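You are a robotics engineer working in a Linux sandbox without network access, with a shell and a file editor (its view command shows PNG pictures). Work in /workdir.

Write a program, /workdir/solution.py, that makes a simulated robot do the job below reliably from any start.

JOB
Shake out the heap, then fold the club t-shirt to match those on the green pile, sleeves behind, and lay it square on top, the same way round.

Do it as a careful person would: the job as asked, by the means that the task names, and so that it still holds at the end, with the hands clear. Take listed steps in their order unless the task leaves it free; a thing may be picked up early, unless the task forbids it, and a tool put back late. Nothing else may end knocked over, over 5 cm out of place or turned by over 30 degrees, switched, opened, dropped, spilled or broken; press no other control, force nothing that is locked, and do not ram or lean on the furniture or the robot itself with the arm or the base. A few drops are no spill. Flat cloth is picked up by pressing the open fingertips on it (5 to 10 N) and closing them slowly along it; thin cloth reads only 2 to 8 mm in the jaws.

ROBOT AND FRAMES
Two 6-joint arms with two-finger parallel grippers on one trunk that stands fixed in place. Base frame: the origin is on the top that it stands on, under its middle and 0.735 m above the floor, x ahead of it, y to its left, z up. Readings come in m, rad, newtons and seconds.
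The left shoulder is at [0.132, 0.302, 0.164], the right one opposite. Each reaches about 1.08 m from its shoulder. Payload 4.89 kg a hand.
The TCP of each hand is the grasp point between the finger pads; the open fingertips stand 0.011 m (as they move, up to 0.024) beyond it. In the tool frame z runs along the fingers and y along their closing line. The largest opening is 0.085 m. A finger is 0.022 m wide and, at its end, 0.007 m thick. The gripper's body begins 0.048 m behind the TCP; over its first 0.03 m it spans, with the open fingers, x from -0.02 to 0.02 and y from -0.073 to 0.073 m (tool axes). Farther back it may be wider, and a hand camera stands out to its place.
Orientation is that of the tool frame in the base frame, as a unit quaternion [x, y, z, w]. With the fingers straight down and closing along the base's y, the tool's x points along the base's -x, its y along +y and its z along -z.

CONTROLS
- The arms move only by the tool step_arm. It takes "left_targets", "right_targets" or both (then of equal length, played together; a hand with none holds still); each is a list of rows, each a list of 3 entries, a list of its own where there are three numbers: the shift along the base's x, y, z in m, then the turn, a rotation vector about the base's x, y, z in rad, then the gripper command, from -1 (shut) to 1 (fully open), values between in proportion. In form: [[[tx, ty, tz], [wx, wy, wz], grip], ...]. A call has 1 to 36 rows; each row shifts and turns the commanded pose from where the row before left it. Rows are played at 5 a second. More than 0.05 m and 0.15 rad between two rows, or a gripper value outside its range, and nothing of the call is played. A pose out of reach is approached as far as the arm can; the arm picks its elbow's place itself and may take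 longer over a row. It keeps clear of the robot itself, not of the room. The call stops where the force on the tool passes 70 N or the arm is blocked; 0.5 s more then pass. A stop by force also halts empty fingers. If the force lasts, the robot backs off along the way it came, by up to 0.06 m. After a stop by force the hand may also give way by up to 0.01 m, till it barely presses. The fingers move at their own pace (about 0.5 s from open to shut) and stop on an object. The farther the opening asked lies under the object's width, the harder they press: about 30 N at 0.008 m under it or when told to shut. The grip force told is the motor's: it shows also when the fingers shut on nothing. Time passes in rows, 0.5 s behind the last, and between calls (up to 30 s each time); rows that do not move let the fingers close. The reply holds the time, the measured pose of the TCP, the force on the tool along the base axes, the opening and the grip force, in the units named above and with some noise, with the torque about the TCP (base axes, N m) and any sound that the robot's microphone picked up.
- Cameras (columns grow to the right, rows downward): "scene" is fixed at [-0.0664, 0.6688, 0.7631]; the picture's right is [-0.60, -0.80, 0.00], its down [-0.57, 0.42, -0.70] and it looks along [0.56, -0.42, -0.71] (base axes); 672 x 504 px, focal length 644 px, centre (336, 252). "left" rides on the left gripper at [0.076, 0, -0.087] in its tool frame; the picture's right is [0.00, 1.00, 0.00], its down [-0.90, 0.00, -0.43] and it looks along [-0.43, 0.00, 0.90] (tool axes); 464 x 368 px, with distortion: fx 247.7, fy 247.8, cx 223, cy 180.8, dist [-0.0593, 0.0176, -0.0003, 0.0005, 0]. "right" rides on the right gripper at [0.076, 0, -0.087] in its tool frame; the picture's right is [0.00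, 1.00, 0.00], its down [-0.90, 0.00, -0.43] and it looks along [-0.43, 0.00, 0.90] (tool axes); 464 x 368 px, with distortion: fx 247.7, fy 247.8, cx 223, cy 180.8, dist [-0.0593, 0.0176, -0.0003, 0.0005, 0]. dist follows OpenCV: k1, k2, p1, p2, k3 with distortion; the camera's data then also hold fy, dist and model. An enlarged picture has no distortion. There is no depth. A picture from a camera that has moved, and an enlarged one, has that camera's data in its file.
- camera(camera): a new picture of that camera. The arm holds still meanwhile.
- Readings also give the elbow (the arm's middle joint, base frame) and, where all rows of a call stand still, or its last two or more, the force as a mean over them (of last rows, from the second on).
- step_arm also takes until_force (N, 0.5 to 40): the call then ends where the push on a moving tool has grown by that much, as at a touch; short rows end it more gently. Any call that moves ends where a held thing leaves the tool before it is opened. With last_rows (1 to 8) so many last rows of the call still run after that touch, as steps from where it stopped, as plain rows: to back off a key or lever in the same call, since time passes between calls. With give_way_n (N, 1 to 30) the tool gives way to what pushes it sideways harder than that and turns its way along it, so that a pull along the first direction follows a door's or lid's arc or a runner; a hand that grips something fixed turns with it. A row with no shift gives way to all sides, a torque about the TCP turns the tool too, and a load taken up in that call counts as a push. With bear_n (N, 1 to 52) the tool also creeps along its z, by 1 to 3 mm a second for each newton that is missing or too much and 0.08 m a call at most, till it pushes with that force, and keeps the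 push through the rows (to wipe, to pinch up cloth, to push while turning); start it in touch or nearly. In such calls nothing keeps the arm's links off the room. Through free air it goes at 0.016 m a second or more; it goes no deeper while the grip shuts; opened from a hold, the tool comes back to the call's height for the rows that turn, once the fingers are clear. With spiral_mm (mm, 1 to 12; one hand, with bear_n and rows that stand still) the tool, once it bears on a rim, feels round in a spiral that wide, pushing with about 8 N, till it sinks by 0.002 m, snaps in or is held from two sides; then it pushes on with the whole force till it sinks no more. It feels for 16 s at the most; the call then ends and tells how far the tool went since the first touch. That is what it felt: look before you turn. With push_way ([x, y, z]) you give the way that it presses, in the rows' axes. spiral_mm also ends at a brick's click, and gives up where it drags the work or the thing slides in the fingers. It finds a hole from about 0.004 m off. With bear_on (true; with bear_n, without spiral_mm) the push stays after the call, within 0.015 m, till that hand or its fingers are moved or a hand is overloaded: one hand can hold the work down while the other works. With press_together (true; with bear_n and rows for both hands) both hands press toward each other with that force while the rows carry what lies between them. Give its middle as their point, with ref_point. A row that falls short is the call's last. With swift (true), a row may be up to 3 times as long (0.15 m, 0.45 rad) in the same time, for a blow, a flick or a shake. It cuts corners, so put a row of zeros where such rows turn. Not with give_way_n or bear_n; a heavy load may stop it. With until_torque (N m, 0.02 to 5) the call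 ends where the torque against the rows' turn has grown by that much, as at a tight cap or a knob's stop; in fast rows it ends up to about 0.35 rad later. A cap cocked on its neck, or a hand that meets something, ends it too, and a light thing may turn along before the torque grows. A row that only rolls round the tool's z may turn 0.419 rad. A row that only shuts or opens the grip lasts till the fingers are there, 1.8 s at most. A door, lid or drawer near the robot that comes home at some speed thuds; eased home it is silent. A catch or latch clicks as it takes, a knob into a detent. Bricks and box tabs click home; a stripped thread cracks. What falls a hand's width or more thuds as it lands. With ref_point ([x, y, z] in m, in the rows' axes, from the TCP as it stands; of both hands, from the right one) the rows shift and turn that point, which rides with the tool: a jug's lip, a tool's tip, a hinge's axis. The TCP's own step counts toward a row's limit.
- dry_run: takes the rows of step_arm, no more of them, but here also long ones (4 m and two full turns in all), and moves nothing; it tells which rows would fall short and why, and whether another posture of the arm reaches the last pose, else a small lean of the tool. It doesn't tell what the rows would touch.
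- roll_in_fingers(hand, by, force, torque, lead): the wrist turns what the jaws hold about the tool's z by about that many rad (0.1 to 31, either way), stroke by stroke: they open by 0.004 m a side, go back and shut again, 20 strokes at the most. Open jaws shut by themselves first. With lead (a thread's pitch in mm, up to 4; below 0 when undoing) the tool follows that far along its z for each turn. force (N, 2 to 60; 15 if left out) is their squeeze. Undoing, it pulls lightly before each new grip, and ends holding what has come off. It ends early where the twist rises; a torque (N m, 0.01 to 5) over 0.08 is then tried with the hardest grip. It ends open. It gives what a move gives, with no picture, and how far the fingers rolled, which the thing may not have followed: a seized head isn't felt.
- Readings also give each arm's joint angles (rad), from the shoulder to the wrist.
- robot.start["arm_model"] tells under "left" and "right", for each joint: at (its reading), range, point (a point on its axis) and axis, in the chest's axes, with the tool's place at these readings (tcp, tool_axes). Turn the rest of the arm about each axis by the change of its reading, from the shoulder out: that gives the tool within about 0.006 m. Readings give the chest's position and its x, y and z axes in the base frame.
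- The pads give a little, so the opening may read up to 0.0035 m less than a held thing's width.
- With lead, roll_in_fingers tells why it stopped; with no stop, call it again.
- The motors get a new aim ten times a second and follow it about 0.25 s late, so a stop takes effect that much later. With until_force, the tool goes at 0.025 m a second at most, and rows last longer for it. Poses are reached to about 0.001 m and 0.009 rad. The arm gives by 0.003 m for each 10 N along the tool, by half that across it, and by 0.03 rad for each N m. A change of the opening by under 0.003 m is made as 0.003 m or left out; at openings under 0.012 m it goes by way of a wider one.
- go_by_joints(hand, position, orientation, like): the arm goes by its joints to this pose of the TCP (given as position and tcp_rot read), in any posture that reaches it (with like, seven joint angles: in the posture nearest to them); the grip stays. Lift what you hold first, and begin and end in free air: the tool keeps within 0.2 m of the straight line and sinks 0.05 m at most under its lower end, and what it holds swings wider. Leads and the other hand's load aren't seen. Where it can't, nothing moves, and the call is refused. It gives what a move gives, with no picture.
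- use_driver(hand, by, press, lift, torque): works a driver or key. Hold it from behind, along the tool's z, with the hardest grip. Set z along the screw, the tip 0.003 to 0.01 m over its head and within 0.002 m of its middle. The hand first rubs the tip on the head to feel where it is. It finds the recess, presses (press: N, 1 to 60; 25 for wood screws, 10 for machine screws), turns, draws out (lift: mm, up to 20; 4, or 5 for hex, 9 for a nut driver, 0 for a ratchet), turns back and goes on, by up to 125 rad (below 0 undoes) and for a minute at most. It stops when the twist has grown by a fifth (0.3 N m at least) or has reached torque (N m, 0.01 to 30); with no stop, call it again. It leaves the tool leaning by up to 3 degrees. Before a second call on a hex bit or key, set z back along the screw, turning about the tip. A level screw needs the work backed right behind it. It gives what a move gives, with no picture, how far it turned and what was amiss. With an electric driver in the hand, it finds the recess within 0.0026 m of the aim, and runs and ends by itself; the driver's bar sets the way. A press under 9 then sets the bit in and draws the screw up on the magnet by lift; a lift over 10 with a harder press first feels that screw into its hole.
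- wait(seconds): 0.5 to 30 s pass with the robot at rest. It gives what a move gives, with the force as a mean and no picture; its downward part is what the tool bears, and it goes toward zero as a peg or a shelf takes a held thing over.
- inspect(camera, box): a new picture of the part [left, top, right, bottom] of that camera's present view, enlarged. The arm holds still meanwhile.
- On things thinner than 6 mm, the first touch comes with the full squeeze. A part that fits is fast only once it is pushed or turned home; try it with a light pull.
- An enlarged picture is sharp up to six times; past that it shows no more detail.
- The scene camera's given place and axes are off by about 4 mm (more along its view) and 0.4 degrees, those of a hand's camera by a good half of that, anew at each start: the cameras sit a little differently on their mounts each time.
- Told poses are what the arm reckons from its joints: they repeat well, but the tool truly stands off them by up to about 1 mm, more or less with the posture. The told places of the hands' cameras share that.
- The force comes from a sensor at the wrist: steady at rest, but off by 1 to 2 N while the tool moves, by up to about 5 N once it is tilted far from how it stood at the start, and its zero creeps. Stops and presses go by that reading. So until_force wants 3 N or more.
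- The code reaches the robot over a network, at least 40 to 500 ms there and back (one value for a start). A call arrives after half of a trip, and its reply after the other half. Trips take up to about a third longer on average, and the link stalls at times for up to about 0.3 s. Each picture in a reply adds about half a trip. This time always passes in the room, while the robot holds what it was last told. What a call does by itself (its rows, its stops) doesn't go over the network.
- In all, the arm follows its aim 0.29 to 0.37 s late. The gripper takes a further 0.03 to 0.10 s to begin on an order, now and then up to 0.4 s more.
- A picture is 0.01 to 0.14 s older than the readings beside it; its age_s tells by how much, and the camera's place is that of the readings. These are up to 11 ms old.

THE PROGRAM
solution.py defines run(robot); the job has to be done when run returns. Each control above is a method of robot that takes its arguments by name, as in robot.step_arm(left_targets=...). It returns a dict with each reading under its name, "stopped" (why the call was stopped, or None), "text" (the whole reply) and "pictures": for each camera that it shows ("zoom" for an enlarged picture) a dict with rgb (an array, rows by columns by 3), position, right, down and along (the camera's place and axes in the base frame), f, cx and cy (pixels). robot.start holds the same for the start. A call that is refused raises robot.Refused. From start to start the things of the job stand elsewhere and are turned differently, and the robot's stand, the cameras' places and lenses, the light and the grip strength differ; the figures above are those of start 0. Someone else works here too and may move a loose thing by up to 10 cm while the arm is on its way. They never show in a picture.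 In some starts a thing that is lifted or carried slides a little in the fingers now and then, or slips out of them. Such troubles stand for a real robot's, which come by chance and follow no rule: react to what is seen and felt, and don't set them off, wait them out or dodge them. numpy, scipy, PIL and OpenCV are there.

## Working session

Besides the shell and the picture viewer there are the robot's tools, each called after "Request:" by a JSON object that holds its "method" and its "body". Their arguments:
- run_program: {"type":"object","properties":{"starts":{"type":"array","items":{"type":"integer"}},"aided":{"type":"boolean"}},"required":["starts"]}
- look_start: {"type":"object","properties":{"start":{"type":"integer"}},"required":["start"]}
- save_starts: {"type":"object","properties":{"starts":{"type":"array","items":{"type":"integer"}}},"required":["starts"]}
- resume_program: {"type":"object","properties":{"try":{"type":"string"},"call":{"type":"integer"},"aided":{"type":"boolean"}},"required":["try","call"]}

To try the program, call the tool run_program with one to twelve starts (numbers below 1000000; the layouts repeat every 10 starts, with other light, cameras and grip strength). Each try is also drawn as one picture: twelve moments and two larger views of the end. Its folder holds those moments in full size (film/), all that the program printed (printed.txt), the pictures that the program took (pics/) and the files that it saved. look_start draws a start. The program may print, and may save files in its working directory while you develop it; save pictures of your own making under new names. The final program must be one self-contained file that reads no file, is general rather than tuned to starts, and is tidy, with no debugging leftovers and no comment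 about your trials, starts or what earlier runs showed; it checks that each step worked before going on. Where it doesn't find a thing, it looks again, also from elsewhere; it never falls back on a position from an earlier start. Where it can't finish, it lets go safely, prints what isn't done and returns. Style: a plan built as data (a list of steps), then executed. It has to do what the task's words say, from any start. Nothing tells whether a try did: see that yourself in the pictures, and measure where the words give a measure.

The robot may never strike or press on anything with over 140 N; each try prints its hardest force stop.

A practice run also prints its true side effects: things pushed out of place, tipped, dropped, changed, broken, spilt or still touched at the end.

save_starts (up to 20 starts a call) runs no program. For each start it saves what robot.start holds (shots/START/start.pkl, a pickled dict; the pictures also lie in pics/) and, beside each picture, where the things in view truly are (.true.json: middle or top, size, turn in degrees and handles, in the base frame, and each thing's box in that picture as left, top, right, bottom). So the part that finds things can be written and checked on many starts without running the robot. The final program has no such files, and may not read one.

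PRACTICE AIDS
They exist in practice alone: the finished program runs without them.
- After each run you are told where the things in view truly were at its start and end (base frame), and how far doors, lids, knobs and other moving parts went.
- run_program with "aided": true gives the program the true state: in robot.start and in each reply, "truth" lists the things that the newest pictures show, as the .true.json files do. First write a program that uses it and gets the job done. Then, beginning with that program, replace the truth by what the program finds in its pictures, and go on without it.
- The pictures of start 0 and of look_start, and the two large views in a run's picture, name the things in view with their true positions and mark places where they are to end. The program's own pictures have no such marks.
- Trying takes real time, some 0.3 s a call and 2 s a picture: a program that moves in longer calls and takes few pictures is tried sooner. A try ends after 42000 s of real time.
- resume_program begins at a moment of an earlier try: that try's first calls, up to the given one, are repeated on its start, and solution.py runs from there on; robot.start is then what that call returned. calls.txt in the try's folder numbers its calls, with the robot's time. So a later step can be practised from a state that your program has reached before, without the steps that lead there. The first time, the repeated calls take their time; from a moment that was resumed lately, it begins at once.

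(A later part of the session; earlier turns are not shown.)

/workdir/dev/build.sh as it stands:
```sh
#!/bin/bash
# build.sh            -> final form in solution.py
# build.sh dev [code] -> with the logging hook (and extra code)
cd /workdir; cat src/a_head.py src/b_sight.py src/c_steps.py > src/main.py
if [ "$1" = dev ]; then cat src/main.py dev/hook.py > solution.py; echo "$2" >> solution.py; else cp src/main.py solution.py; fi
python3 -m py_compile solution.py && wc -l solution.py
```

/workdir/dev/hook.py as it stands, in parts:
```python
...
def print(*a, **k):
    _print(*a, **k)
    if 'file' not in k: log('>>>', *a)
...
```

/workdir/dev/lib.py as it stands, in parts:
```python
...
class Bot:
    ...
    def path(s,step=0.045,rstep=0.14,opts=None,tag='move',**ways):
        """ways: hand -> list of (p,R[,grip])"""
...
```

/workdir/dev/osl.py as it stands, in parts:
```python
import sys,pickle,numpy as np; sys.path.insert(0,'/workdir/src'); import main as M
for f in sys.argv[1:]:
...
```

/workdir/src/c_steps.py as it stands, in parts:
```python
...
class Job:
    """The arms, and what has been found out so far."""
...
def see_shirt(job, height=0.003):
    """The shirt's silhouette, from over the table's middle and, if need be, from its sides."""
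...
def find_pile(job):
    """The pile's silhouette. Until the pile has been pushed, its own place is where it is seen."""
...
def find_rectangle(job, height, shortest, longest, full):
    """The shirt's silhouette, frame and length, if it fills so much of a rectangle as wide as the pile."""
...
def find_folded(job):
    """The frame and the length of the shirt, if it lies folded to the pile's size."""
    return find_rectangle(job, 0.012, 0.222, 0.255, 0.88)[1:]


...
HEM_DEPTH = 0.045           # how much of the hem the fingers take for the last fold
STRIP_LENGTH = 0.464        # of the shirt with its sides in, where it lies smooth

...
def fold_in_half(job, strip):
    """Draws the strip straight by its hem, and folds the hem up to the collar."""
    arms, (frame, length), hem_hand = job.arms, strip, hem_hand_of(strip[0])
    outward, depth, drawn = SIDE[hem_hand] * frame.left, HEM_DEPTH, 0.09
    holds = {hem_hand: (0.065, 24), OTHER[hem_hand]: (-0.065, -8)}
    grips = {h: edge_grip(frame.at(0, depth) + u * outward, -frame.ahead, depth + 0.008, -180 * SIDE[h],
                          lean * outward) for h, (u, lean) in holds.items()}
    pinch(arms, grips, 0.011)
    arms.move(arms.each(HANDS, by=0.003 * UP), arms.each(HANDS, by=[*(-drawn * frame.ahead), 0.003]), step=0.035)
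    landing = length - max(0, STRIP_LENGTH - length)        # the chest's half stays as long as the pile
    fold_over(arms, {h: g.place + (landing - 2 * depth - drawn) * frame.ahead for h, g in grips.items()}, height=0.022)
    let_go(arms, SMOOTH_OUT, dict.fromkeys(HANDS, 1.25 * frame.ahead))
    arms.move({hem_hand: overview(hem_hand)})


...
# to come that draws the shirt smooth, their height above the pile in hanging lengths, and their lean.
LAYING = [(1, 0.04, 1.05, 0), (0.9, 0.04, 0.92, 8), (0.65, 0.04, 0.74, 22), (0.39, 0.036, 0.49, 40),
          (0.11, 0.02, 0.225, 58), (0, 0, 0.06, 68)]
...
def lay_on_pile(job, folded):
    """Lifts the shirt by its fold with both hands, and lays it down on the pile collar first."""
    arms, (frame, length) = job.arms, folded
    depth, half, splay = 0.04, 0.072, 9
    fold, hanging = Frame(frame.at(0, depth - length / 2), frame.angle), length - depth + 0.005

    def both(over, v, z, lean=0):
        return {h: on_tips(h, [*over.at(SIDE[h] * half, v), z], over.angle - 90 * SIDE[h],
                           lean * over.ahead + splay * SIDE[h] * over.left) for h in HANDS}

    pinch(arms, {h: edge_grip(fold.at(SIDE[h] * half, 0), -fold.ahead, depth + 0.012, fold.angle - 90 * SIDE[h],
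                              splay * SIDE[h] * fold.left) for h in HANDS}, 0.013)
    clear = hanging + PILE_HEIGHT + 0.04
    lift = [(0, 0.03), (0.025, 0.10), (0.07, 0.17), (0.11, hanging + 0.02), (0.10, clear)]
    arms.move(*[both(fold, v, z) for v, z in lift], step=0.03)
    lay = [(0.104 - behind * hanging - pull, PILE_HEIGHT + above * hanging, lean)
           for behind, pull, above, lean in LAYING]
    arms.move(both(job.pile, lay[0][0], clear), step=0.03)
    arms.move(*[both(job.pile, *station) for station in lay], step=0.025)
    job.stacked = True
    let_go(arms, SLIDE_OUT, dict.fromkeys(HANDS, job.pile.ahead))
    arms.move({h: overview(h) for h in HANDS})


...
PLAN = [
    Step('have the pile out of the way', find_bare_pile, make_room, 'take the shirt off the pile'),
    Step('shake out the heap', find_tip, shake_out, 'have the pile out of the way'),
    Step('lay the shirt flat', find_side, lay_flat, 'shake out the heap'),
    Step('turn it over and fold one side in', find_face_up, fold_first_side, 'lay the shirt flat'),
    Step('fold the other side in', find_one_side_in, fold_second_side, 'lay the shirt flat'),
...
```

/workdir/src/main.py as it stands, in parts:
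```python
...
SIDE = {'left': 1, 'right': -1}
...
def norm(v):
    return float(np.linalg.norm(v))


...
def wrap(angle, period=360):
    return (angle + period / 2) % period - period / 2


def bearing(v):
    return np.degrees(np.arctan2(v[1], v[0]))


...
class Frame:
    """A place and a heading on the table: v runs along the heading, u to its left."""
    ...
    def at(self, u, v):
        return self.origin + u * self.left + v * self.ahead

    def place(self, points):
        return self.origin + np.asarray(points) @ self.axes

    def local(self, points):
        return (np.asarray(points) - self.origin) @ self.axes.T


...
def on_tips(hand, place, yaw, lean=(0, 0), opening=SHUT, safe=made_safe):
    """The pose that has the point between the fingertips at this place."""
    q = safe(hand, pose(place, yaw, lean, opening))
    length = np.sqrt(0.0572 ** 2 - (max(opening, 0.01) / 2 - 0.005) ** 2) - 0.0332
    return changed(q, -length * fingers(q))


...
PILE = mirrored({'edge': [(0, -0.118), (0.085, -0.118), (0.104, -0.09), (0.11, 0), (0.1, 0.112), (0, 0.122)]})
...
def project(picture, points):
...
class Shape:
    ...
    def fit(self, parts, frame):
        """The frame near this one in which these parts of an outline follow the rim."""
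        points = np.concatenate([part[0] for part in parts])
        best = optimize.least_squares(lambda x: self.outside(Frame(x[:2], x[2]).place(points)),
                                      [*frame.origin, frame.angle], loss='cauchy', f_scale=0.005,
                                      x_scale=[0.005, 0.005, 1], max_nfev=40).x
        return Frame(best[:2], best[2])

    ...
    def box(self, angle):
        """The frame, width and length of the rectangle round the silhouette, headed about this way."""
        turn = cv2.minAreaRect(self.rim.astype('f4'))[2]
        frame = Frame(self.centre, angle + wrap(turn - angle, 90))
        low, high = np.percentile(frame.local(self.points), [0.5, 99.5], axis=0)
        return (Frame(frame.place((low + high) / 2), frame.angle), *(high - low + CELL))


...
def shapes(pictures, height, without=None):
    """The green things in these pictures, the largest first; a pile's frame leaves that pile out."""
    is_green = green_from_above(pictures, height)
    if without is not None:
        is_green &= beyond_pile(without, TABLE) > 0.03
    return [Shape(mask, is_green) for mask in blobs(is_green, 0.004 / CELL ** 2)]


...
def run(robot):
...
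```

Request:
{"method": "run_program", "body": {"starts": [50,51,52,53,54,55,56,57,58,59], "aided": false}}

```text
start 50: the program ran to its end; ended at 332 s after 126 calls; force stops 0; side effects: none; picture: runs/027_start50/film.png
truly, at the start (base frame, m): green club t-shirt middle [0.289, 0.454, 0.03], its own corners (two of the hem, then the upper outer ends) [[0.24, 0.516, 0.002], [0.264, 0.437, 0.005], [0.229, 0.392, 0.001], [0.298, 0.558, 0.001]], the middle of its top edge [0.354, 0.375, 0.009], 17% lying open
truly, at the end (base frame, m): green club t-shirt middle [0.06, 0.627, 0.054], its own corners (two of the hem, then the upper outer ends) [[-0.03, 0.588, 0.051], [-0.033, 0.654, 0.055], [0.021, 0.608, 0.067], [0.035, 0.664, 0.053]], the middle of its top edge [-0.067, 0.636, 0.043], 28% lying open
The shirt lies folded on the pile.

start 51: the program ran to its end; ended at 1044 s after 383 calls; force stops 0; side effects: none; picture: runs/027_start51/film.png
truly, at the start (base frame, m): green club t-shirt middle [0.296, 0.457, 0.03], its own corners (two of the hem, then the upper outer ends) [[0.335, 0.527, 0.002], [0.271, 0.474, 0.005], [0.216, 0.489, 0.001], [0.396, 0.488, 0.001]], the middle of its top edge [0.249, 0.367, 0.009], 17% lying open
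truly, at the end (base frame, m): green club t-shirt middle [0.016, 0.644, 0.056], its own corners (two of the hem, then the upper outer ends) [[-0.069, 0.57, 0.069], [-0.09, 0.652, 0.058], [0.012, 0.589, 0.051], [-0.025, 0.664, 0.072]], the middle of its top edge [-0.098, 0.598, 0.056], 26% lying open
Cannot turn it over and fold one side in yet: the shirt does not lie flat.
Cannot set it aside yet: the shirt is not folded square.
Failed to lay the shirt flat: the hands did not have a side of the shirt.
Cannot lay the shirt flat yet: no side of the shirt lies open.
Cannot set it aside yet: the shirt is not folded square.
Cannot turn it over and fold one side in yet: the shirt does not lie flat.
Failed to lay the shirt flat: the hands did not have a side of the shirt.
Cannot lay the shirt flat yet: no side of the shirt lies open.
Cannot turn it over and fold one side in yet: the shirt does not lie flat.
The shirt lies folded on the pile.

start 52: the program ran to its end; ended at 394 s after 152 calls; force stops 0; side effects: none; picture: runs/027_start52/film.png
truly, at the start (base frame, m): green club t-shirt middle [0.292, 0.456, 0.03], its own corners (two of the hem, then the upper outer ends) [[0.279, 0.535, 0.002], [0.262, 0.454, 0.005], [0.209, 0.432, 0.001], [0.351, 0.543, 0.001]], the middle of its top edge [0.31, 0.356, 0.009], 18% lying open
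truly, at the end (base frame, m): green club t-shirt middle [0.022, 0.64, 0.055], its own corners (two of the hem, then the upper outer ends) [[-0.076, 0.566, 0.047], [-0.084, 0.66, 0.052], [-0.004, 0.596, 0.053], [-0.015, 0.65, 0.068]], the middle of its top edge [-0.1, 0.614, 0.043], 27% lying open
Cannot turn it over and fold one side in yet: the shirt does not lie open and face up.
Cannot turn it over and fold one side in yet: the shirt does not lie open and face up.
The shirt lies folded on the pile.

start 53: the program ran to its end; ended at 552 s after 178 calls; force stops 0; side effects: none; picture: runs/027_start53/film.png
truly, at the start (base frame, m): green club t-shirt middle [0.296, 0.457, 0.03], its own corners (two of the hem, then the upper outer ends) [[0.331, 0.529, 0.002], [0.27, 0.473, 0.005], [0.214, 0.485, 0.001], [0.394, 0.494, 0.001]], the middle of its top edge [0.253, 0.365, 0.009], 18% lying open
truly, at the end (base frame, m): green club t-shirt middle [0.069, 0.658, 0.055], its own corners (two of the hem, then the upper outer ends) [[-0.021, 0.573, 0.043], [-0.014, 0.702, 0.052], [0.042, 0.632, 0.062], [0.025, 0.669, 0.067]], the middle of its top edge [-0.06, 0.668, 0.043], 30% lying open
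Cannot turn it over and fold one side in yet: the shirt does not lie flat.
Cannot lay the shirt flat yet: no side of the shirt lies open.
Cannot turn it over and fold one side in yet: the shirt does not lie open and face up.
The shirt lies folded on the pile.

start 54: the program ran to its end; ended at 314 s after 126 calls; force stops 0; side effects: none; picture: runs/027_start54/film.png
truly, at the start (base frame, m): green club t-shirt middle [0.296, 0.443, 0.03], its own corners (two of the hem, then the upper outer ends) [[0.286, 0.364, 0.002], [0.326, 0.437, 0.005], [0.383, 0.443, 0.001], [0.216, 0.377, 0.001]], the middle of its top edge [0.307, 0.544, 0.009], 18% lying open
truly, at the end (base frame, m): green club t-shirt middle [0.059, 0.648, 0.053], its own corners (two of the hem, then the upper outer ends) [[-0.049, 0.599, 0.044], [-0.033, 0.698, 0.047], [0.019, 0.616, 0.068], [0.025, 0.689, 0.05]], the middle of its top edge [-0.071, 0.621, 0.033], 30% lying open
The shirt lies folded on the pile.

start 55: the program ran to its end; ended at 496 s after 176 calls; force stops 0; side effects: none; picture: runs/027_start55/film.png
truly, at the start (base frame, m): green club t-shirt middle [0.292, 0.456, 0.03], its own corners (two of the hem, then the upper outer ends) [[0.28, 0.535, 0.002], [0.262, 0.454, 0.005], [0.209, 0.433, 0.001], [0.352, 0.542, 0.001]], the middle of its top edge [0.309, 0.356, 0.009], 17% lying open
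truly, at the end (base frame, m): green club t-shirt middle [0.033, 0.679, 0.056], its own corners (two of the hem, then the upper outer ends) [[-0.047, 0.581, 0.046], [-0.061, 0.726, 0.063], [-0.005, 0.652, 0.054], [-0.001, 0.716, 0.064]], the middle of its top edge [-0.094, 0.689, 0.043], 28% lying open
Cannot turn it over and fold one side in yet: the shirt does not lie flat.
Cannot lay the shirt flat yet: no side of the shirt lies open.
Cannot turn it over and fold one side in yet: the shirt does not lie open and face up.
The shirt lies folded on the pile.

start 56: the program ran to its end; ended at 927 s after 328 calls; force stops 0; side effects: none; picture: runs/027_start56/film.png
truly, at the start (base frame, m): green club t-shirt middle [0.294, 0.443, 0.03], its own corners (two of the hem, then the upper outer ends) [[0.252, 0.375, 0.002], [0.318, 0.425, 0.005], [0.373, 0.408, 0.001], [0.193, 0.415, 0.001]], the middle of its top edge [0.344, 0.531, 0.009], 18% lying open; folded green t-shirt middle [0.11, 0.658, 0.031], turned 92.0 degrees; folded green t-shirt middle [0.101, 0.653, 0.01], turned 89.0 degrees
truly, at the end (base frame, m): green club t-shirt middle [0.112, 0.652, 0.054], its own corners (two of the hem, then the upper outer ends) [[0.012, 0.565, 0.046], [0.016, 0.699, 0.046], [0.067, 0.605, 0.05], [0.073, 0.68, 0.068]], the middle of its top edge [-0.019, 0.643, 0.036], 28% lying open
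Cannot lay the shirt flat yet: no side of the shirt lies open.
Cannot lay the shirt flat yet: no side of the shirt lies open.
Cannot lay the shirt flat yet: no side of the shirt lies open.
Cannot turn it over and fold one side in yet: the shirt does not lie flat.
Cannot lay the shirt flat yet: no side of the shirt lies open.
Cannot shake out the heap yet: it has been tried often enough.
Cannot lay the shirt flat yet: no side of the shirt lies open.
Cannot turn it over and fold one side in yet: the shirt does not lie flat.
Cannot lay the shirt flat yet: no side of the shirt lies open.
Cannot turn it over and fold one side in yet: the shirt does not lie flat.
The shirt lies folded on the pile.

start 57: the program ran to its end; ended at 1050 s after 414 calls; force stops 0; side effects: none; picture: runs/027_start57/film.png
truly, at the start (base frame, m): green club t-shirt middle [0.296, 0.457, 0.03], its own corners (two of the hem, then the upper outer ends) [[0.329, 0.53, 0.002], [0.27, 0.472, 0.005], [0.213, 0.483, 0.001], [0.393, 0.496, 0.001]], the middle of its top edge [0.255, 0.364, 0.009], 18% lying open
truly, at the end (base frame, m): green club t-shirt middle [0.015, 0.668, 0.053], its own corners (two of the hem, then the upper outer ends) [[-0.083, 0.583, 0.043], [-0.097, 0.733, 0.047], [-0.03, 0.629, 0.051], [-0.029, 0.688, 0.062]], the middle of its top edge [-0.115, 0.653, 0.04], 31% lying open
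Cannot turn it over and fold one side in yet: the shirt does not lie open and face up.
Cannot see that it lies square yet: the shirt does not lie square on the pile.
Failed to lay the shirt flat: the hands did not have a side of the shirt.
Cannot lay the shirt flat yet: no side of the shirt lies open.
Failed to shake out the heap: the lowest corner was not caught.
Cannot lay the shirt flat yet: no side of the shirt lies open.
Failed to lay the shirt flat: the hands did not have a side of the shirt.
Cannot lay the shirt flat yet: no side of the shirt lies open.
Cannot shake out the heap yet: it has been tried often enough.
Cannot turn it over and fold one side in yet: the shirt does not lie flat.
The shirt lies folded on the pile.

start 58: the program ran to its end; ended at 833 s after 323 calls; force stops 0; side effects: none; picture: runs/027_start58/film.png
truly, at the start (base frame, m): green club t-shirt middle [0.301, 0.453, 0.03], its own corners (two of the hem, then the upper outer ends) [[0.381, 0.458, 0.002], [0.302, 0.483, 0.005], [0.285, 0.537, 0.001], [0.383, 0.386, 0.001]], the middle of its top edge [0.201, 0.444, 0.009], 18% lying open
truly, at the end (base frame, m): green club t-shirt middle [0.025, 0.641, 0.055], its own corners (two of the hem, then the upper outer ends) [[-0.064, 0.544, 0.043], [-0.077, 0.642, 0.053], [0.002, 0.591, 0.052], [-0.02, 0.652, 0.069]], the middle of its top edge [-0.098, 0.599, 0.043], 29% lying open
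Cannot turn it over and fold one side in yet: the shirt does not lie flat.
Cannot lay the shirt flat yet: no side of the shirt lies open.
Cannot turn it over and fold one side in yet: the shirt does not lie open and face up.
Cannot see that it lies square yet: the shirt does not lie square on the pile.
Cannot turn it over and fold one side in yet: the shirt does not lie flat.
Cannot turn it over and fold one side in yet: the shirt does not lie open and face up.
The shirt lies folded on the pile.

start 59: the program ran to its end; ended at 392 s after 138 calls; force stops 0; side effects: none; picture: runs/027_start59/film.png
truly, at the start (base frame, m): green club t-shirt middle [0.289, 0.452, 0.03], its own corners (two of the hem, then the upper outer ends) [[0.228, 0.505, 0.002], [0.267, 0.432, 0.005], [0.241, 0.381, 0.001], [0.278, 0.557, 0.001]], the middle of its top edge [0.367, 0.388, 0.009], 18% lying open
truly, at the end (base frame, m): green club t-shirt middle [0.08, 0.647, 0.054], its own corners (two of the hem, then the upper outer ends) [[-0.025, 0.554, 0.047], [-0.025, 0.679, 0.056], [0.048, 0.608, 0.047], [0.043, 0.666, 0.063]], the middle of its top edge [-0.044, 0.64, 0.043], 29% lying open
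Cannot turn it over and fold one side in yet: the shirt does not lie open and face up.
The shirt lies folded on the pile.
```

```bash
cd /workdir; cmp solution.py dev/final_027.py && echo same; ls runs/027_start50 runs/027_start50/film; ls runs/027_start50/pics | tail -12; tail -8 runs/027_start50/calls.txt | cut -c1-200; f=$(ls runs/027_start50/pics/*left.json | tail -1); cat $f
```

```text
same
runs/027_start50:
calls.txt
film
film.png
pics
printed.txt
solution.py

runs/027_start50/film:
00_0s.png
01_29s.png
02_47s.png
03_71s.png
04_94s.png
05_114s.png
06_140s.png
07_168s.png
08_199s.png
09_240s.png
10_285s.png
11_332s.png
133_left.json
133_left.png
141_left.json
141_left.png
147_left.json
147_left.png
154_left.json
154_left.png
156_left.json
156_left.png
157_left.json
157_left.png
119 322.8 s step_arm
120 324.7 s step_arm
121 326.4 s step_arm
122 326.7 s camera
123 328.0 s step_arm
124 328.3 s camera
125 328.7 s camera
126 331.8 s step_arm
{"position": [0.1757, 0.6575, 0.4202], "right": [-0.0013, 1.0, -0.0064], "down": [0.987, 0.0002, -0.1608], "along": [-0.1608, -0.0065, -0.987], "f": 247.7, "cx": 223.0, "cy": 180.8, "fy": 247.8, "dist": [-0.0593, 0.0176, -0.0003, 0.0005, 0], "model": "radial", "age_s": 0.087}
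```

View /workdir/runs/027_start51/film.png

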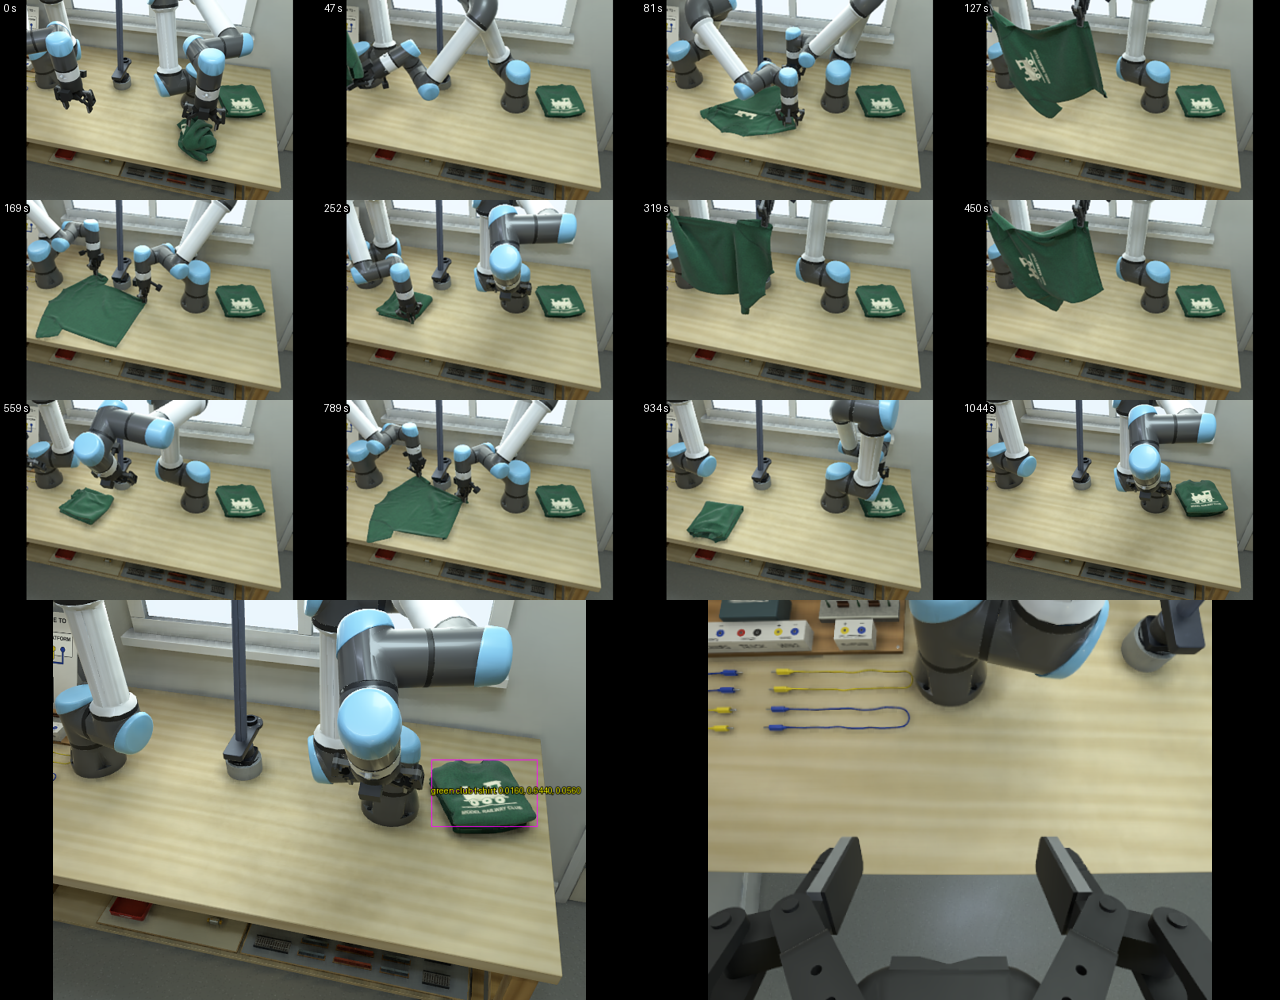

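```bash
cd /workdir; cat > dev/judge.py <<'E'
# judge.py RUN -> measures of unaided tries from their own pictures; montage m.png (bare pile | laid | at home)
import sys,glob,json,numpy as np,cv2
from PIL import Image
sys.path.insert(0,'/workdir/src'); import main as M
def load(j):
    p=json.load(open(j)); p={k:np.array(v) if isinstance(v,list) else v for k,v in p.items()}
    p['rgb']=np.array(Image.open(j[:-5]+'.png').convert('RGB')); return p
def near(P,h,spot): return sorted(M.shapes(P,h),key=lambda s:M.norm(s.centre-spot))[0]
def frame_of(s): return s.fit(M.PILE.values(),s.box(M.bearing(s.white.mean(0)-s.centre))[0])
def tile(P,fr,h,label,size=300,half=0.16):
    g=np.linspace(-half,half,size); V,U=np.meshgrid(g,g,indexing='ij')
    xy=fr.place(np.dstack([U,V])); pts=np.dstack([xy,np.full(U.shape,h)])
    out=np.zeros((size,size,3),'u1'); nr=np.full(U.shape,np.inf)
    for p in P:
        u,v=M.project(p,pts); d=np.linalg.norm(pts-p['position'],axis=-1)
        im=cv2.remap(p['rgb'],u.astype('f4'),v.astype('f4'),cv2.INTER_CUBIC); out[d<nr]=im[d<nr]; nr=np.minimum(nr,d)
    out=(255*(out/255.)**0.6).astype('u1'); px=lambda a:int(round((a+half)/2/half*(size-1)))
    cv2.rectangle(out,(px(-.1075),px(-.122)),(px(.1075),px(.122)),(255,0,0),1)
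    cv2.putText(out,label,(2,12),0,0.45,(0,0,255),1); return out
def extent(s,fr):
    uv=fr.local(s.rim)*1e3; return [int(round(x)) for x in (uv[:,0].min(),uv[:,0].max(),uv[:,1].min(),uv[:,1].max())]
rows=[[],[],[]]
for d in sorted(glob.glob(f'/workdir/runs/{sys.argv[1]}_start*')):
    J=sorted((j for j in glob.glob(d+'/pics/*_left.json') if 'true' not in j),key=lambda j:int(j.split('/')[-1].split('_')[0]))
    pos=[np.array(json.load(open(j))['position']) for j in J]
    low=[i for i,p in enumerate(pos) if abs(p[2]-0.42)<0.01]
    k=max(i for i in low if pos[i][1]<0.08); b=max(i for i in low if i<k)
    first=[load(J[low[0]])]; s0=near(first,0.025,[0.05,0.65]); home=frame_of(s0)
    bare=[load(J[b])]; sb=near(bare,0.025,[0.35,0.15]); fr=frame_of(sb)
    laid=[load(J[k]),load(J[k+1])]; sl=near(laid,0.05,fr.origin)
    last=[load(J[-1])]; se=near(last,0.05,home.origin); end=frame_of(se)
    e=extent(sl,fr); n=d.split('start')[1]
    print(n,'bare',extent(sb,fr),'laid',e,'size',e[1]-e[0],e[3]-e[2],'print',np.round(fr.local(sl.white).mean(0)*1e3),'(bare',np.round(fr.local(sb.white).mean(0)*1e3),')',
          '| end',extent(se,end),'moved',round(M.norm(end.origin-home.origin)*1e3),'mm',round(M.wrap(end.angle-home.angle),1),'deg')
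    rows[0].append(tile(first,home,0.03,n+' bare')); rows[1].append(tile(laid,fr,0.05,n+' laid')); rows[2].append(tile(last,end,0.05,n+' end'))
for name,part in (('m.png',slice(0,5)),('m2.png',slice(5,10))):
    if rows[0][part]: cv2.imwrite('/workdir/'+name,np.vstack([np.hstack(r[part]) for r in rows])[...,::-1])
E
python3 dev/judge.py 027
```

```text
50 bare [-106, 106, -118, 118] laid [-104, 104, -116, 126] size 208 242 print [ 6. 35.] (bare [-5. 55.] ) | end [-108, 109, -121, 119] moved 3 mm 0.6 deg
51 bare [-104, 106, -118, 118] laid [-102, 105, -112, 130] size 207 242 print [ 0. 48.] (bare [-3. 54.] ) | end [-105, 101, -124, 118] moved 3 mm 0.7 deg
52 bare [-105, 106, -118, 118] laid [-109, 105, -114, 128] size 214 242 print [-9. 41.] (bare [-5. 54.] ) | end [-107, 107, -124, 119] moved 7 mm 1.8 deg
53 bare [-105, 106, -118, 119] laid [-113, 115, -124, 128] size 228 252 print [ 7. 33.] (bare [-5. 54.] ) | end [-126, 111, -131, 118] moved 2 mm 0.3 deg
54 bare [-105, 105, -119, 117] laid [-111, 113, -129, 125] size 224 254 print [-12.  26.] (bare [-5. 54.] ) | end [-109, 116, -132, 119] moved 3 mm 1.1 deg
55 bare [-105, 106, -119, 119] laid [-115, 114, -116, 134] size 229 250 print [ 3. 40.] (bare [-5. 54.] ) | end [-118, 115, -127, 117] moved 9 mm 0.1 deg
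56 bare [-102, 106, -115, 117] laid [-120, 106, -121, 126] size 226 247 print [-6. 28.] (bare [-2. 56.] ) | end [-109, 108, -127, 119] moved 2 mm 4.0 deg
57 bare [-105, 105, -118, 118] laid [-117, 117, -128, 126] size 234 254 print [-2. 30.] (bare [-6. 53.] ) | end [-124, 117, -130, 121] moved 2 mm 0.5 deg
58 bare [-104, 106, -118, 119] laid [-116, 106, -127, 127] size 222 254 print [-5. 34.] (bare [-6. 53.] ) | end [-111, 108, -133, 123] moved 5 mm 1.4 deg
59 bare [-104, 106, -117, 117] laid [-110, 105, -121, 123] size 215 244 print [ 2. 37.] (bare [-4. 54.] ) | end [-115, 111, -126, 119] moved 3 mm 0.9 deg
```

View /workdir/m.png

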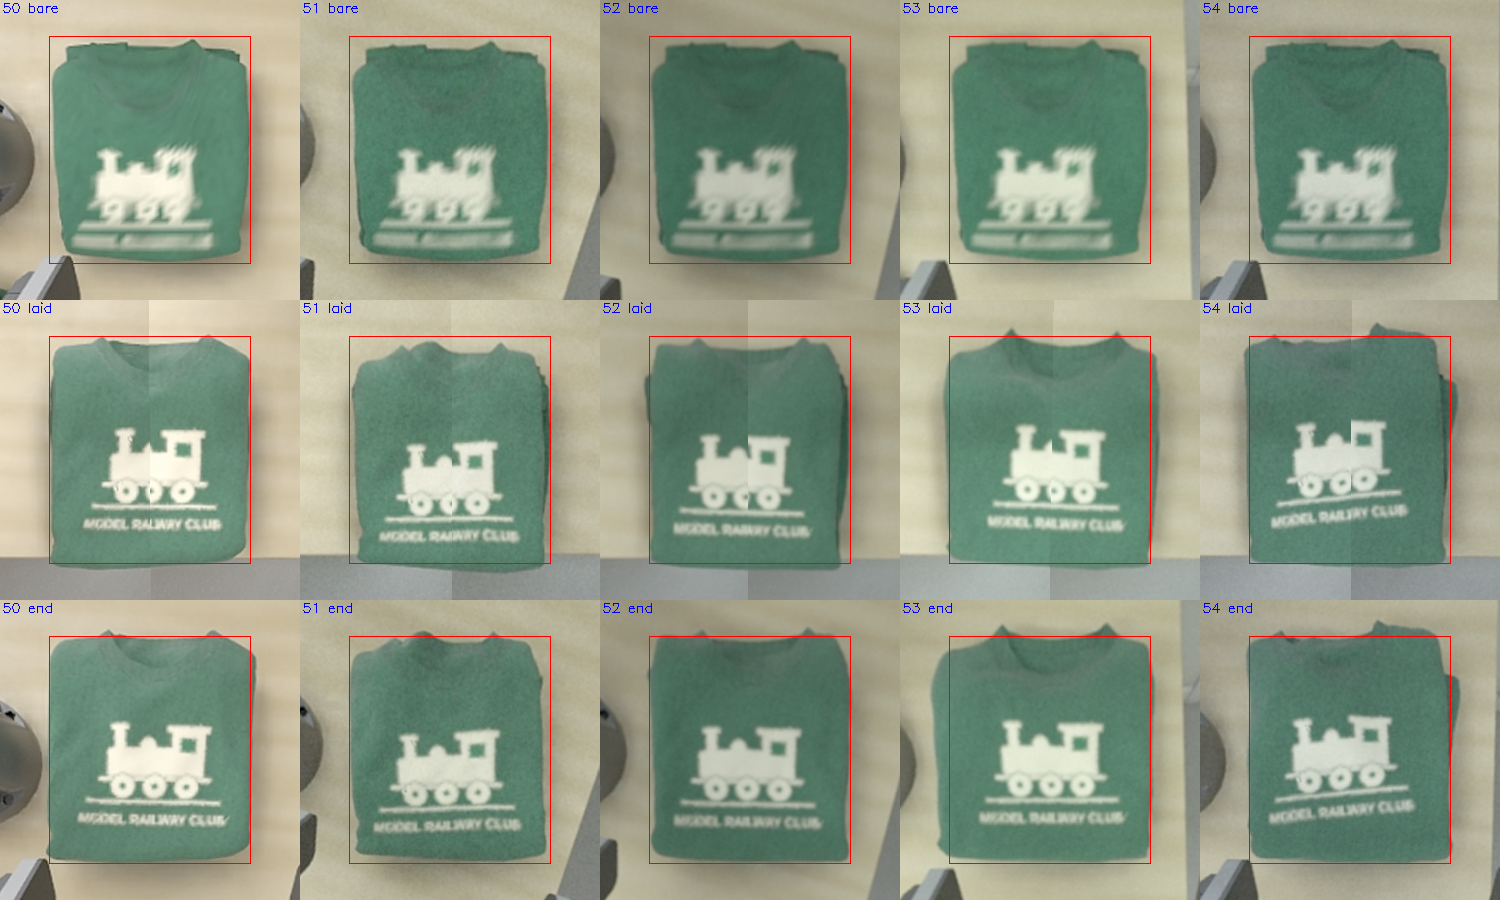

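View /workdir/m2.png

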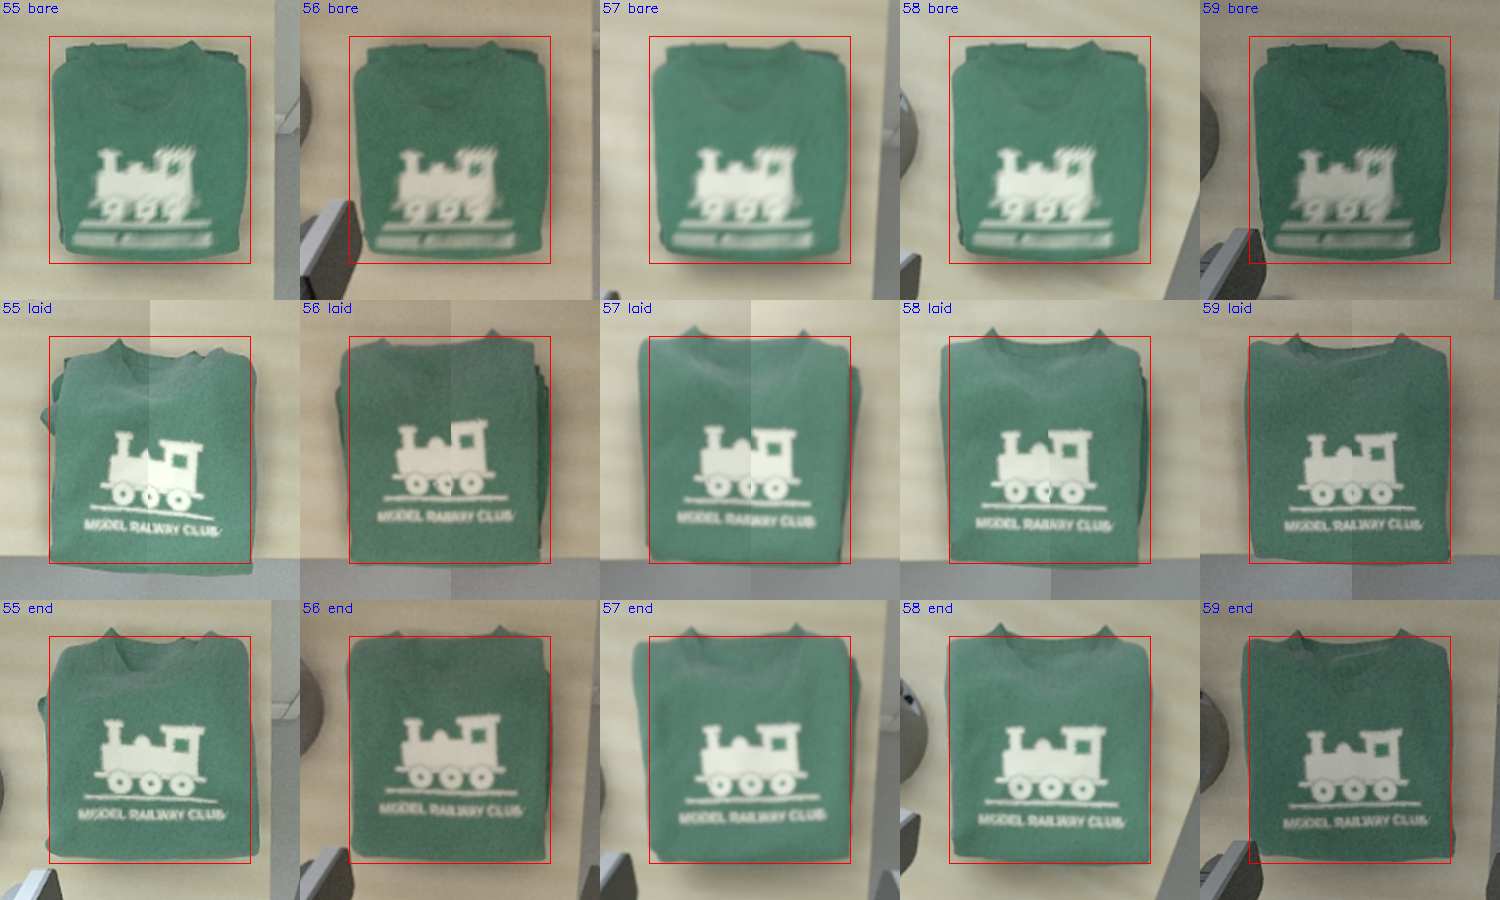

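```bash
cd /workdir; python3 - <<'E'
import pickle,glob,json
P,T=pickle.load(open('runs/026_start42/pile_107.pkl','rb'))
for t in T: print(json.dumps(t)[:900])
E
for s in 51 57 58; do cat runs/027_start$s/printed.txt | head -3; done; ls runs/027_start51/pics | wc -l
```

```text
{"name": "green club t-shirt", "centre": [0.36, 0.149, 0.053], "corners": [[0.471, 0.044, 0.054], [0.473, 0.25, 0.058], [0.242, 0.26, 0.041], [0.24, 0.048, 0.043]], "top_z": 0.073, "own_corners": [[0.257, 0.081, 0.046], [0.266, 0.214, 0.05], [0.321, 0.137, 0.065], [0.317, 0.193, 0.05]], "lies_open": 0.31, "neck": [0.228, 0.149, 0.033]}
{"name": "folded green t-shirt", "centre": [0.355, 0.15, 0.031], "size": [0.215, 0.244, 0.021], "yaw": 91.0, "tilt": 0, "foot_top_z": [0.021, 0.041]}
{"name": "folded green t-shirt", "centre": [0.348, 0.154, 0.01], "size": [0.215, 0.244, 0.021], "yaw": 89.0, "tilt": 0, "foot_top_z": [-0.002, 0.022]}
Cannot turn it over and fold one side in yet: the shirt does not lie flat.
Cannot set it aside yet: the shirt is not folded square.
Failed to lay the shirt flat: the hands did not have a side of the shirt.
Cannot turn it over and fold one side in yet: the shirt does not lie open and face up.
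Cannot see that it lies square yet: the shirt does not lie square on the pile.
Failed to lay the shirt flat: the hands did not have a side of the shirt.
Cannot turn it over and fold one side in yet: the shirt does not lie flat.
Cannot lay the shirt flat yet: no side of the shirt lies open.
Cannot turn it over and fold one side in yet: the shirt does not lie open and face up.
218
```

```bash
cd /workdir; mkdir -p dev/src_027 && cp src/*.py dev/src_027/
grep -E "= (find_strip|fold_second_side)" runs/026_start{38,39,40,42}/log.txt
python3 - <<'E'
def edit(p, pairs):
    s=open(p).read()
    for a,b in pairs:
        assert s.count(a)==1,(a,s.count(a))
        s=s.replace(a,b)
    open(p,'w').write(s)
edit('src/c_steps.py',[
("    landing = length - max(0, STRIP_LENGTH - length)        # the chest's half stays as long as the pile",
 "    landing = length + HEM_SPARE - max(0, STRIP_LENGTH - length)"),
("STRIP_LENGTH = 0.464 ","HEM_SPARE = 0.03            # the hem is laid so far past the collar: lifting the shirt by its fold takes that up\nSTRIP_LENGTH = 0.464 "),
("length - depth + 0.005","length - depth - 0.008"),
("find_rectangle(job, 0.012, 0.222, 0.255, 0.88)","find_rectangle(job, 0.012, 0.222, 0.265, 0.88)"),
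])
E
cat > /tmp/extra.py <<'E'
def DEV(robot):
    job = Job(robot); find_pile(job)
    job.collar = 100 if see_shirt(job).centre[1] > 0 else -100
    names = [s.aim for s in PLAN]
    for step in PLAN[names.index('fold it in half'):names.index('slide the pile back')]:
        found = step.find(job)
        if step.do: step.do(job, found)
E
dev/build.sh dev "$(cat /tmp/extra.py)"
```

```text
runs/026_start38/log.txt:  = fold_second_side c92  
runs/026_start38/log.txt:  = find_strip c95 (F([.25,.152],-100.3) .459) 
runs/026_start39/log.txt:  = fold_second_side c69  
runs/026_start39/log.txt:  = find_strip c72 (F([.251,.153],-100.1) .469) 
runs/026_start40/log.txt:  = fold_second_side c69  
runs/026_start40/log.txt:  = find_strip c72 (F([.243,.157],-96.6) .467) 
runs/026_start42/log.txt:  = fold_second_side c61  
runs/026_start42/log.txt:  = find_strip c64 (F([.258,-.154],101.5) .463) 
1277 solution.py
```

Request:
{"method": "resume_program", "body": {"try": "026_start42", "call": 62, "aided": true}}

```text
start 42: the program ran to its end; ended at 298 s after 51 calls; force stops 0; side effects: club pile was pushed out of place; picture: runs/028_start42/film.png
truly, at the start (base frame, m): green club t-shirt middle [0.292, 0.456, 0.03], its own corners (two of the hem, then the upper outer ends) [[0.279, 0.535, 0.002], [0.262, 0.454, 0.005], [0.209, 0.432, 0.001], [0.351, 0.543, 0.001]], the middle of its top edge [0.31, 0.356, 0.009], 18% lying open
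truly, at the end (base frame, m): green club t-shirt middle [0.356, 0.151, 0.055], its own corners (two of the hem, then the upper outer ends) [[0.253, 0.06, 0.045], [0.255, 0.196, 0.047], [0.308, 0.144, 0.066], [0.314, 0.191, 0.054]], the middle of its top edge [0.235, 0.16, 0.043], 30% lying open; folded green t-shirt middle [0.354, 0.151, 0.031], turned 91.0 degrees; folded green t-shirt middle [0.348, 0.154, 0.01], turned 89.0 degrees
Traceback (most recent call last):
  File "solution.py", line 1251, in run
    if globals().get('DEV'): DEV(_SPY[0])
                             ~~~^^^^^^^^^
  File "solution.py", line 1276, in DEV
    found = step.find(job)
  File "solution.py", line 1225, in g
    try: v = f(*a, **k)
             ~^^^^^^^^^
  File "solution.py", line 781, in find_stacked
    raise Setback('the shirt does not lie square on the pile')
<run_path>.Setback: the shirt does not lie square on the pile

real 459 calls 51
```

```bash
cd /workdir; cat > dev/cmp.py <<'E'
# cmp.py DIR... -> half | park | laid for each run dir (dev logs)
import sys,glob,re,subprocess,pickle,numpy as np,cv2
sys.path.insert(0,'/workdir/src'); import main as M
rows=[]
for d in sys.argv[1:]:
    d='/workdir/runs/'+d; L=open(d+'/log.txt').read(); row=[]
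    for key,kind in (('fold_in_half','top'),('set_aside','top'),('lay_on_pile','pile')):
        F=sorted(glob.glob(f'{d}/{kind}_*.pkl')); c=re.findall(rf'= {key} c(\d+)',L)
        f=c and next((f for f in F if int(f[-7:-4])>int(c[0])),None)
        if not f: row.append(np.zeros((380,380,3),'u1')); continue
        P,T=pickle.load(open(f,'rb')); a=f; s=[t for t in T if 'club' in t['name']][0]
        if kind=='pile':
            t=max((t for t in T if 'folded' in t['name']),key=lambda t:t['centre'][2]); fr=M.Frame(t['centre'][:2],t['yaw']-90); a+=':%s,%s'%tuple(fr.origin)
            mm=lambda p:(fr.local(np.array(p)[...,:2])*1e3).round().astype(int).tolist()
            sh=sorted(M.shapes(P,0.05),key=lambda x:M.norm(x.centre-fr.origin))[0]; uv=fr.local(sh.rim)*1e3
            print(d[-11:],'corners',sorted(mm(s['corners']),key=lambda c:(c[1]>0,c[0])),'hem',mm(s['own_corners'][:2]),'neck',mm(s['neck']),'top',s['top_z'],'sil',np.round([uv[:,0].min(),uv[:,0].max(),uv[:,1].min(),uv[:,1].max()]).astype(int).tolist(),'print',np.round(fr.local(sh.white).mean(0)*1e3))
        subprocess.run(['python3','/workdir/dev/crop.py','1','380','0.17','0.05' if kind=='pile' else '0.008',a]); row.append(cv2.imread('/workdir/m.png'))
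    rows.append(np.hstack(row))
cv2.imwrite('/workdir/m.png',np.vstack(rows))
E
python3 dev/cmp.py 026_start42 028_start42; grep -E "box|= find_(strip|folded|set_aside)" runs/028_start42/log.txt | cut -c1-120
```

```text
026_start42 corners [[-100, -117], [112, -111], [-108, 114], [98, 120]] hem [[-67, -99], [66, -88]] neck [1, -127] top 0.073 sil [-117, 109, -130, 118] print [-8. 18.]
028_start42 corners [[-118, -98], [123, -103], [-107, 107], [99, 113]] hem [[-89, -103], [47, -98]] neck [11, -119] top 0.075 sil [-126, 119, -131, 112] print [-5. 23.]
    box (F([.01,.642],13.3) .206 .23) fill 0.96
    box (F([.21,.073],100.6) .213 .463) fill 0.98
  = find_strip c8 (F([.258,-.154],101.5) .463) 
    box (F([.201,.125],101.8) .213 .231) fill 0.97
  = find_folded c17 (F([.201,.125],101.8) .231) 
    box (F([.328,-.128],0.0) .21 .234) fill 0.97
  = find_set_aside c23 (F([.328,-.128],0.0) .234) 
    box (F([.01,.643],14.7) .206 .231) fill 0.96
    box (F([.332,.7],7.7) .206 .229) fill 0.96
    box (F([.348,.149],1.3) .206 .23) fill 0.96
    box (F([.329,-.127],0.0) .212 .232) fill 0.97
  = find_set_aside c40 (F([.329,-.127],0.0) .232) 
```

View /workdir/m.png

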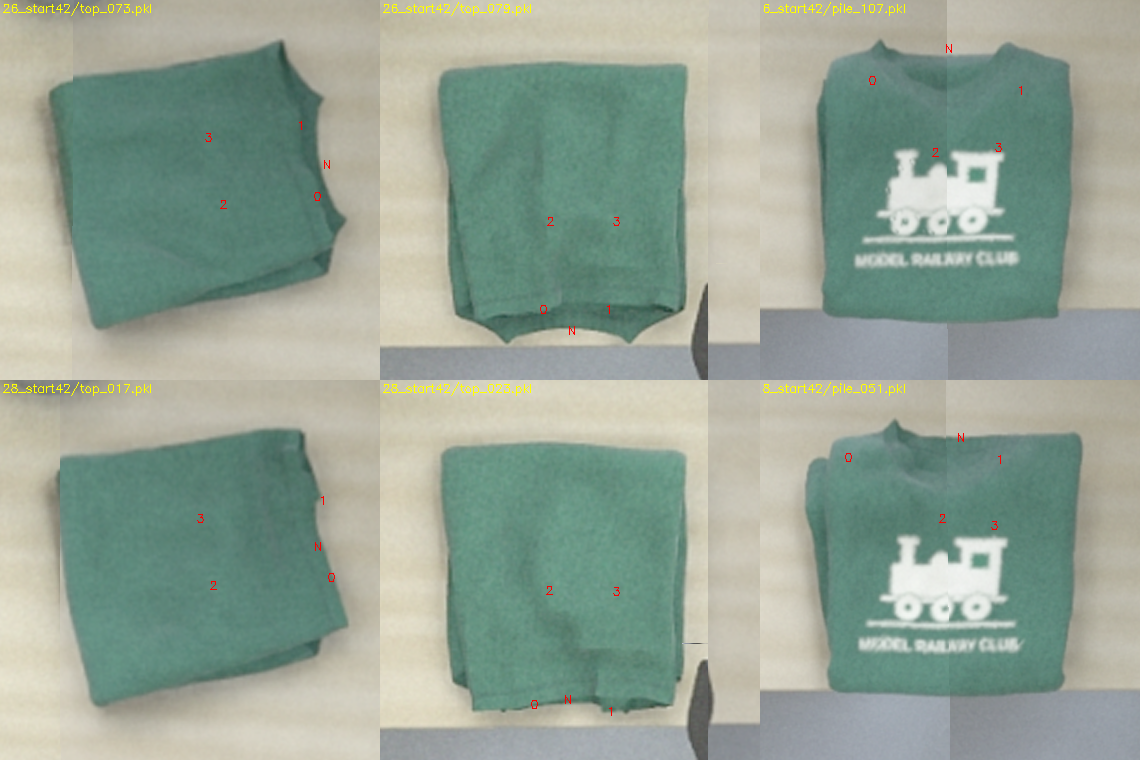

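```bash
cd /workdir; python3 - <<'E'
import sys; sys.path.insert(0,'src'); import main as M, numpy as np
pile=M.Frame((0.35,0.15),0.5); hanging=0.19
for behind,pull,above,lean in M.LAYING:
    v=0.104-behind*hanging-pull; z=0.041+above*hanging
    print(round(v,3),round(z,3),lean,[np.round(M.on_tips(h,[*pile.at(M.SIDE[h]*0.072,v),z],pile.angle-90*M.SIDE[h],lean*pile.ahead+9*M.SIDE[h]*pile.left)[4:6],1) for h in M.HANDS])
E
sed -i 's/^HEM_SPARE = 0.03  /HEM_SPARE = 0.045 /' src/c_steps.py
sed -i 's/LAYING = \[(1, 0.04, 1.05, 0), (0.9, 0.04, 0.92, 8),/LAYING = [(1, 0.04, 1.05, 15), (0.9, 0.04, 0.92, 15),/; s/arms.move(both(job.pile, lay\[0\]\[0\], clear), step=0.03)/arms.move(both(job.pile, lay[0][0], clear, lay[0][2]), step=0.03)/; s/length - depth - 0.008/length - depth - 0.012/' src/c_steps.py; grep -n -E "HEM_SPARE|LAYING =|lay\[0\]|length - depth" src/c_steps.py
cat > /tmp/extra.py <<'E'
def DEV(robot):
    job = Job(robot); job.pile = None; find_pile(job)
    job.collar = 100 if see_shirt(job).centre[1] > 0 else -100
    names = [s.aim for s in PLAN]
    try:
        for step in PLAN[names.index('fold it in half'):names.index('slide the pile back')]:
            found = step.find(job)
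            if step.do: step.do(job, found)
    except (Setback, Mishap) as e: print(step.aim, e)
E
dev/build.sh dev "$(cat /tmp/extra.py)"
```

```text
-0.126 0.241 0 [array([14.7,  6.6]), array([ 0.1, -9. ])]
-0.107 0.216 8 [array([9.9, 8.8]), array([ 8.1, -8.9])]
-0.06 0.182 22 [array([21.9,  9.2]), array([22.1, -8.8])]
-0.006 0.134 40 [array([39.9,  9.3]), array([40.1, -8.7])]
0.063 0.084 58 [array([57.9,  9.5]), array([58.1, -8.5])]
0.104 0.052 68 [array([67.9,  9.6]), array([68.1, -8.4])]
355:HEM_SPARE = 0.045           # the hem is laid so far past the collar: lifting the shirt by its fold takes that up
403:    landing = length + HEM_SPARE - max(0, STRIP_LENGTH - length)
436:LAYING = [(1, 0.04, 1.05, 15), (0.9, 0.04, 0.92, 15), (0.65, 0.04, 0.74, 22), (0.39, 0.036, 0.49, 40),
492:    fold, hanging = Frame(frame.at(0, depth - length / 2), frame.angle), length - depth - 0.012
505:    arms.move(both(job.pile, lay[0][0], clear, lay[0][2]), step=0.03)
1279 solution.py
```

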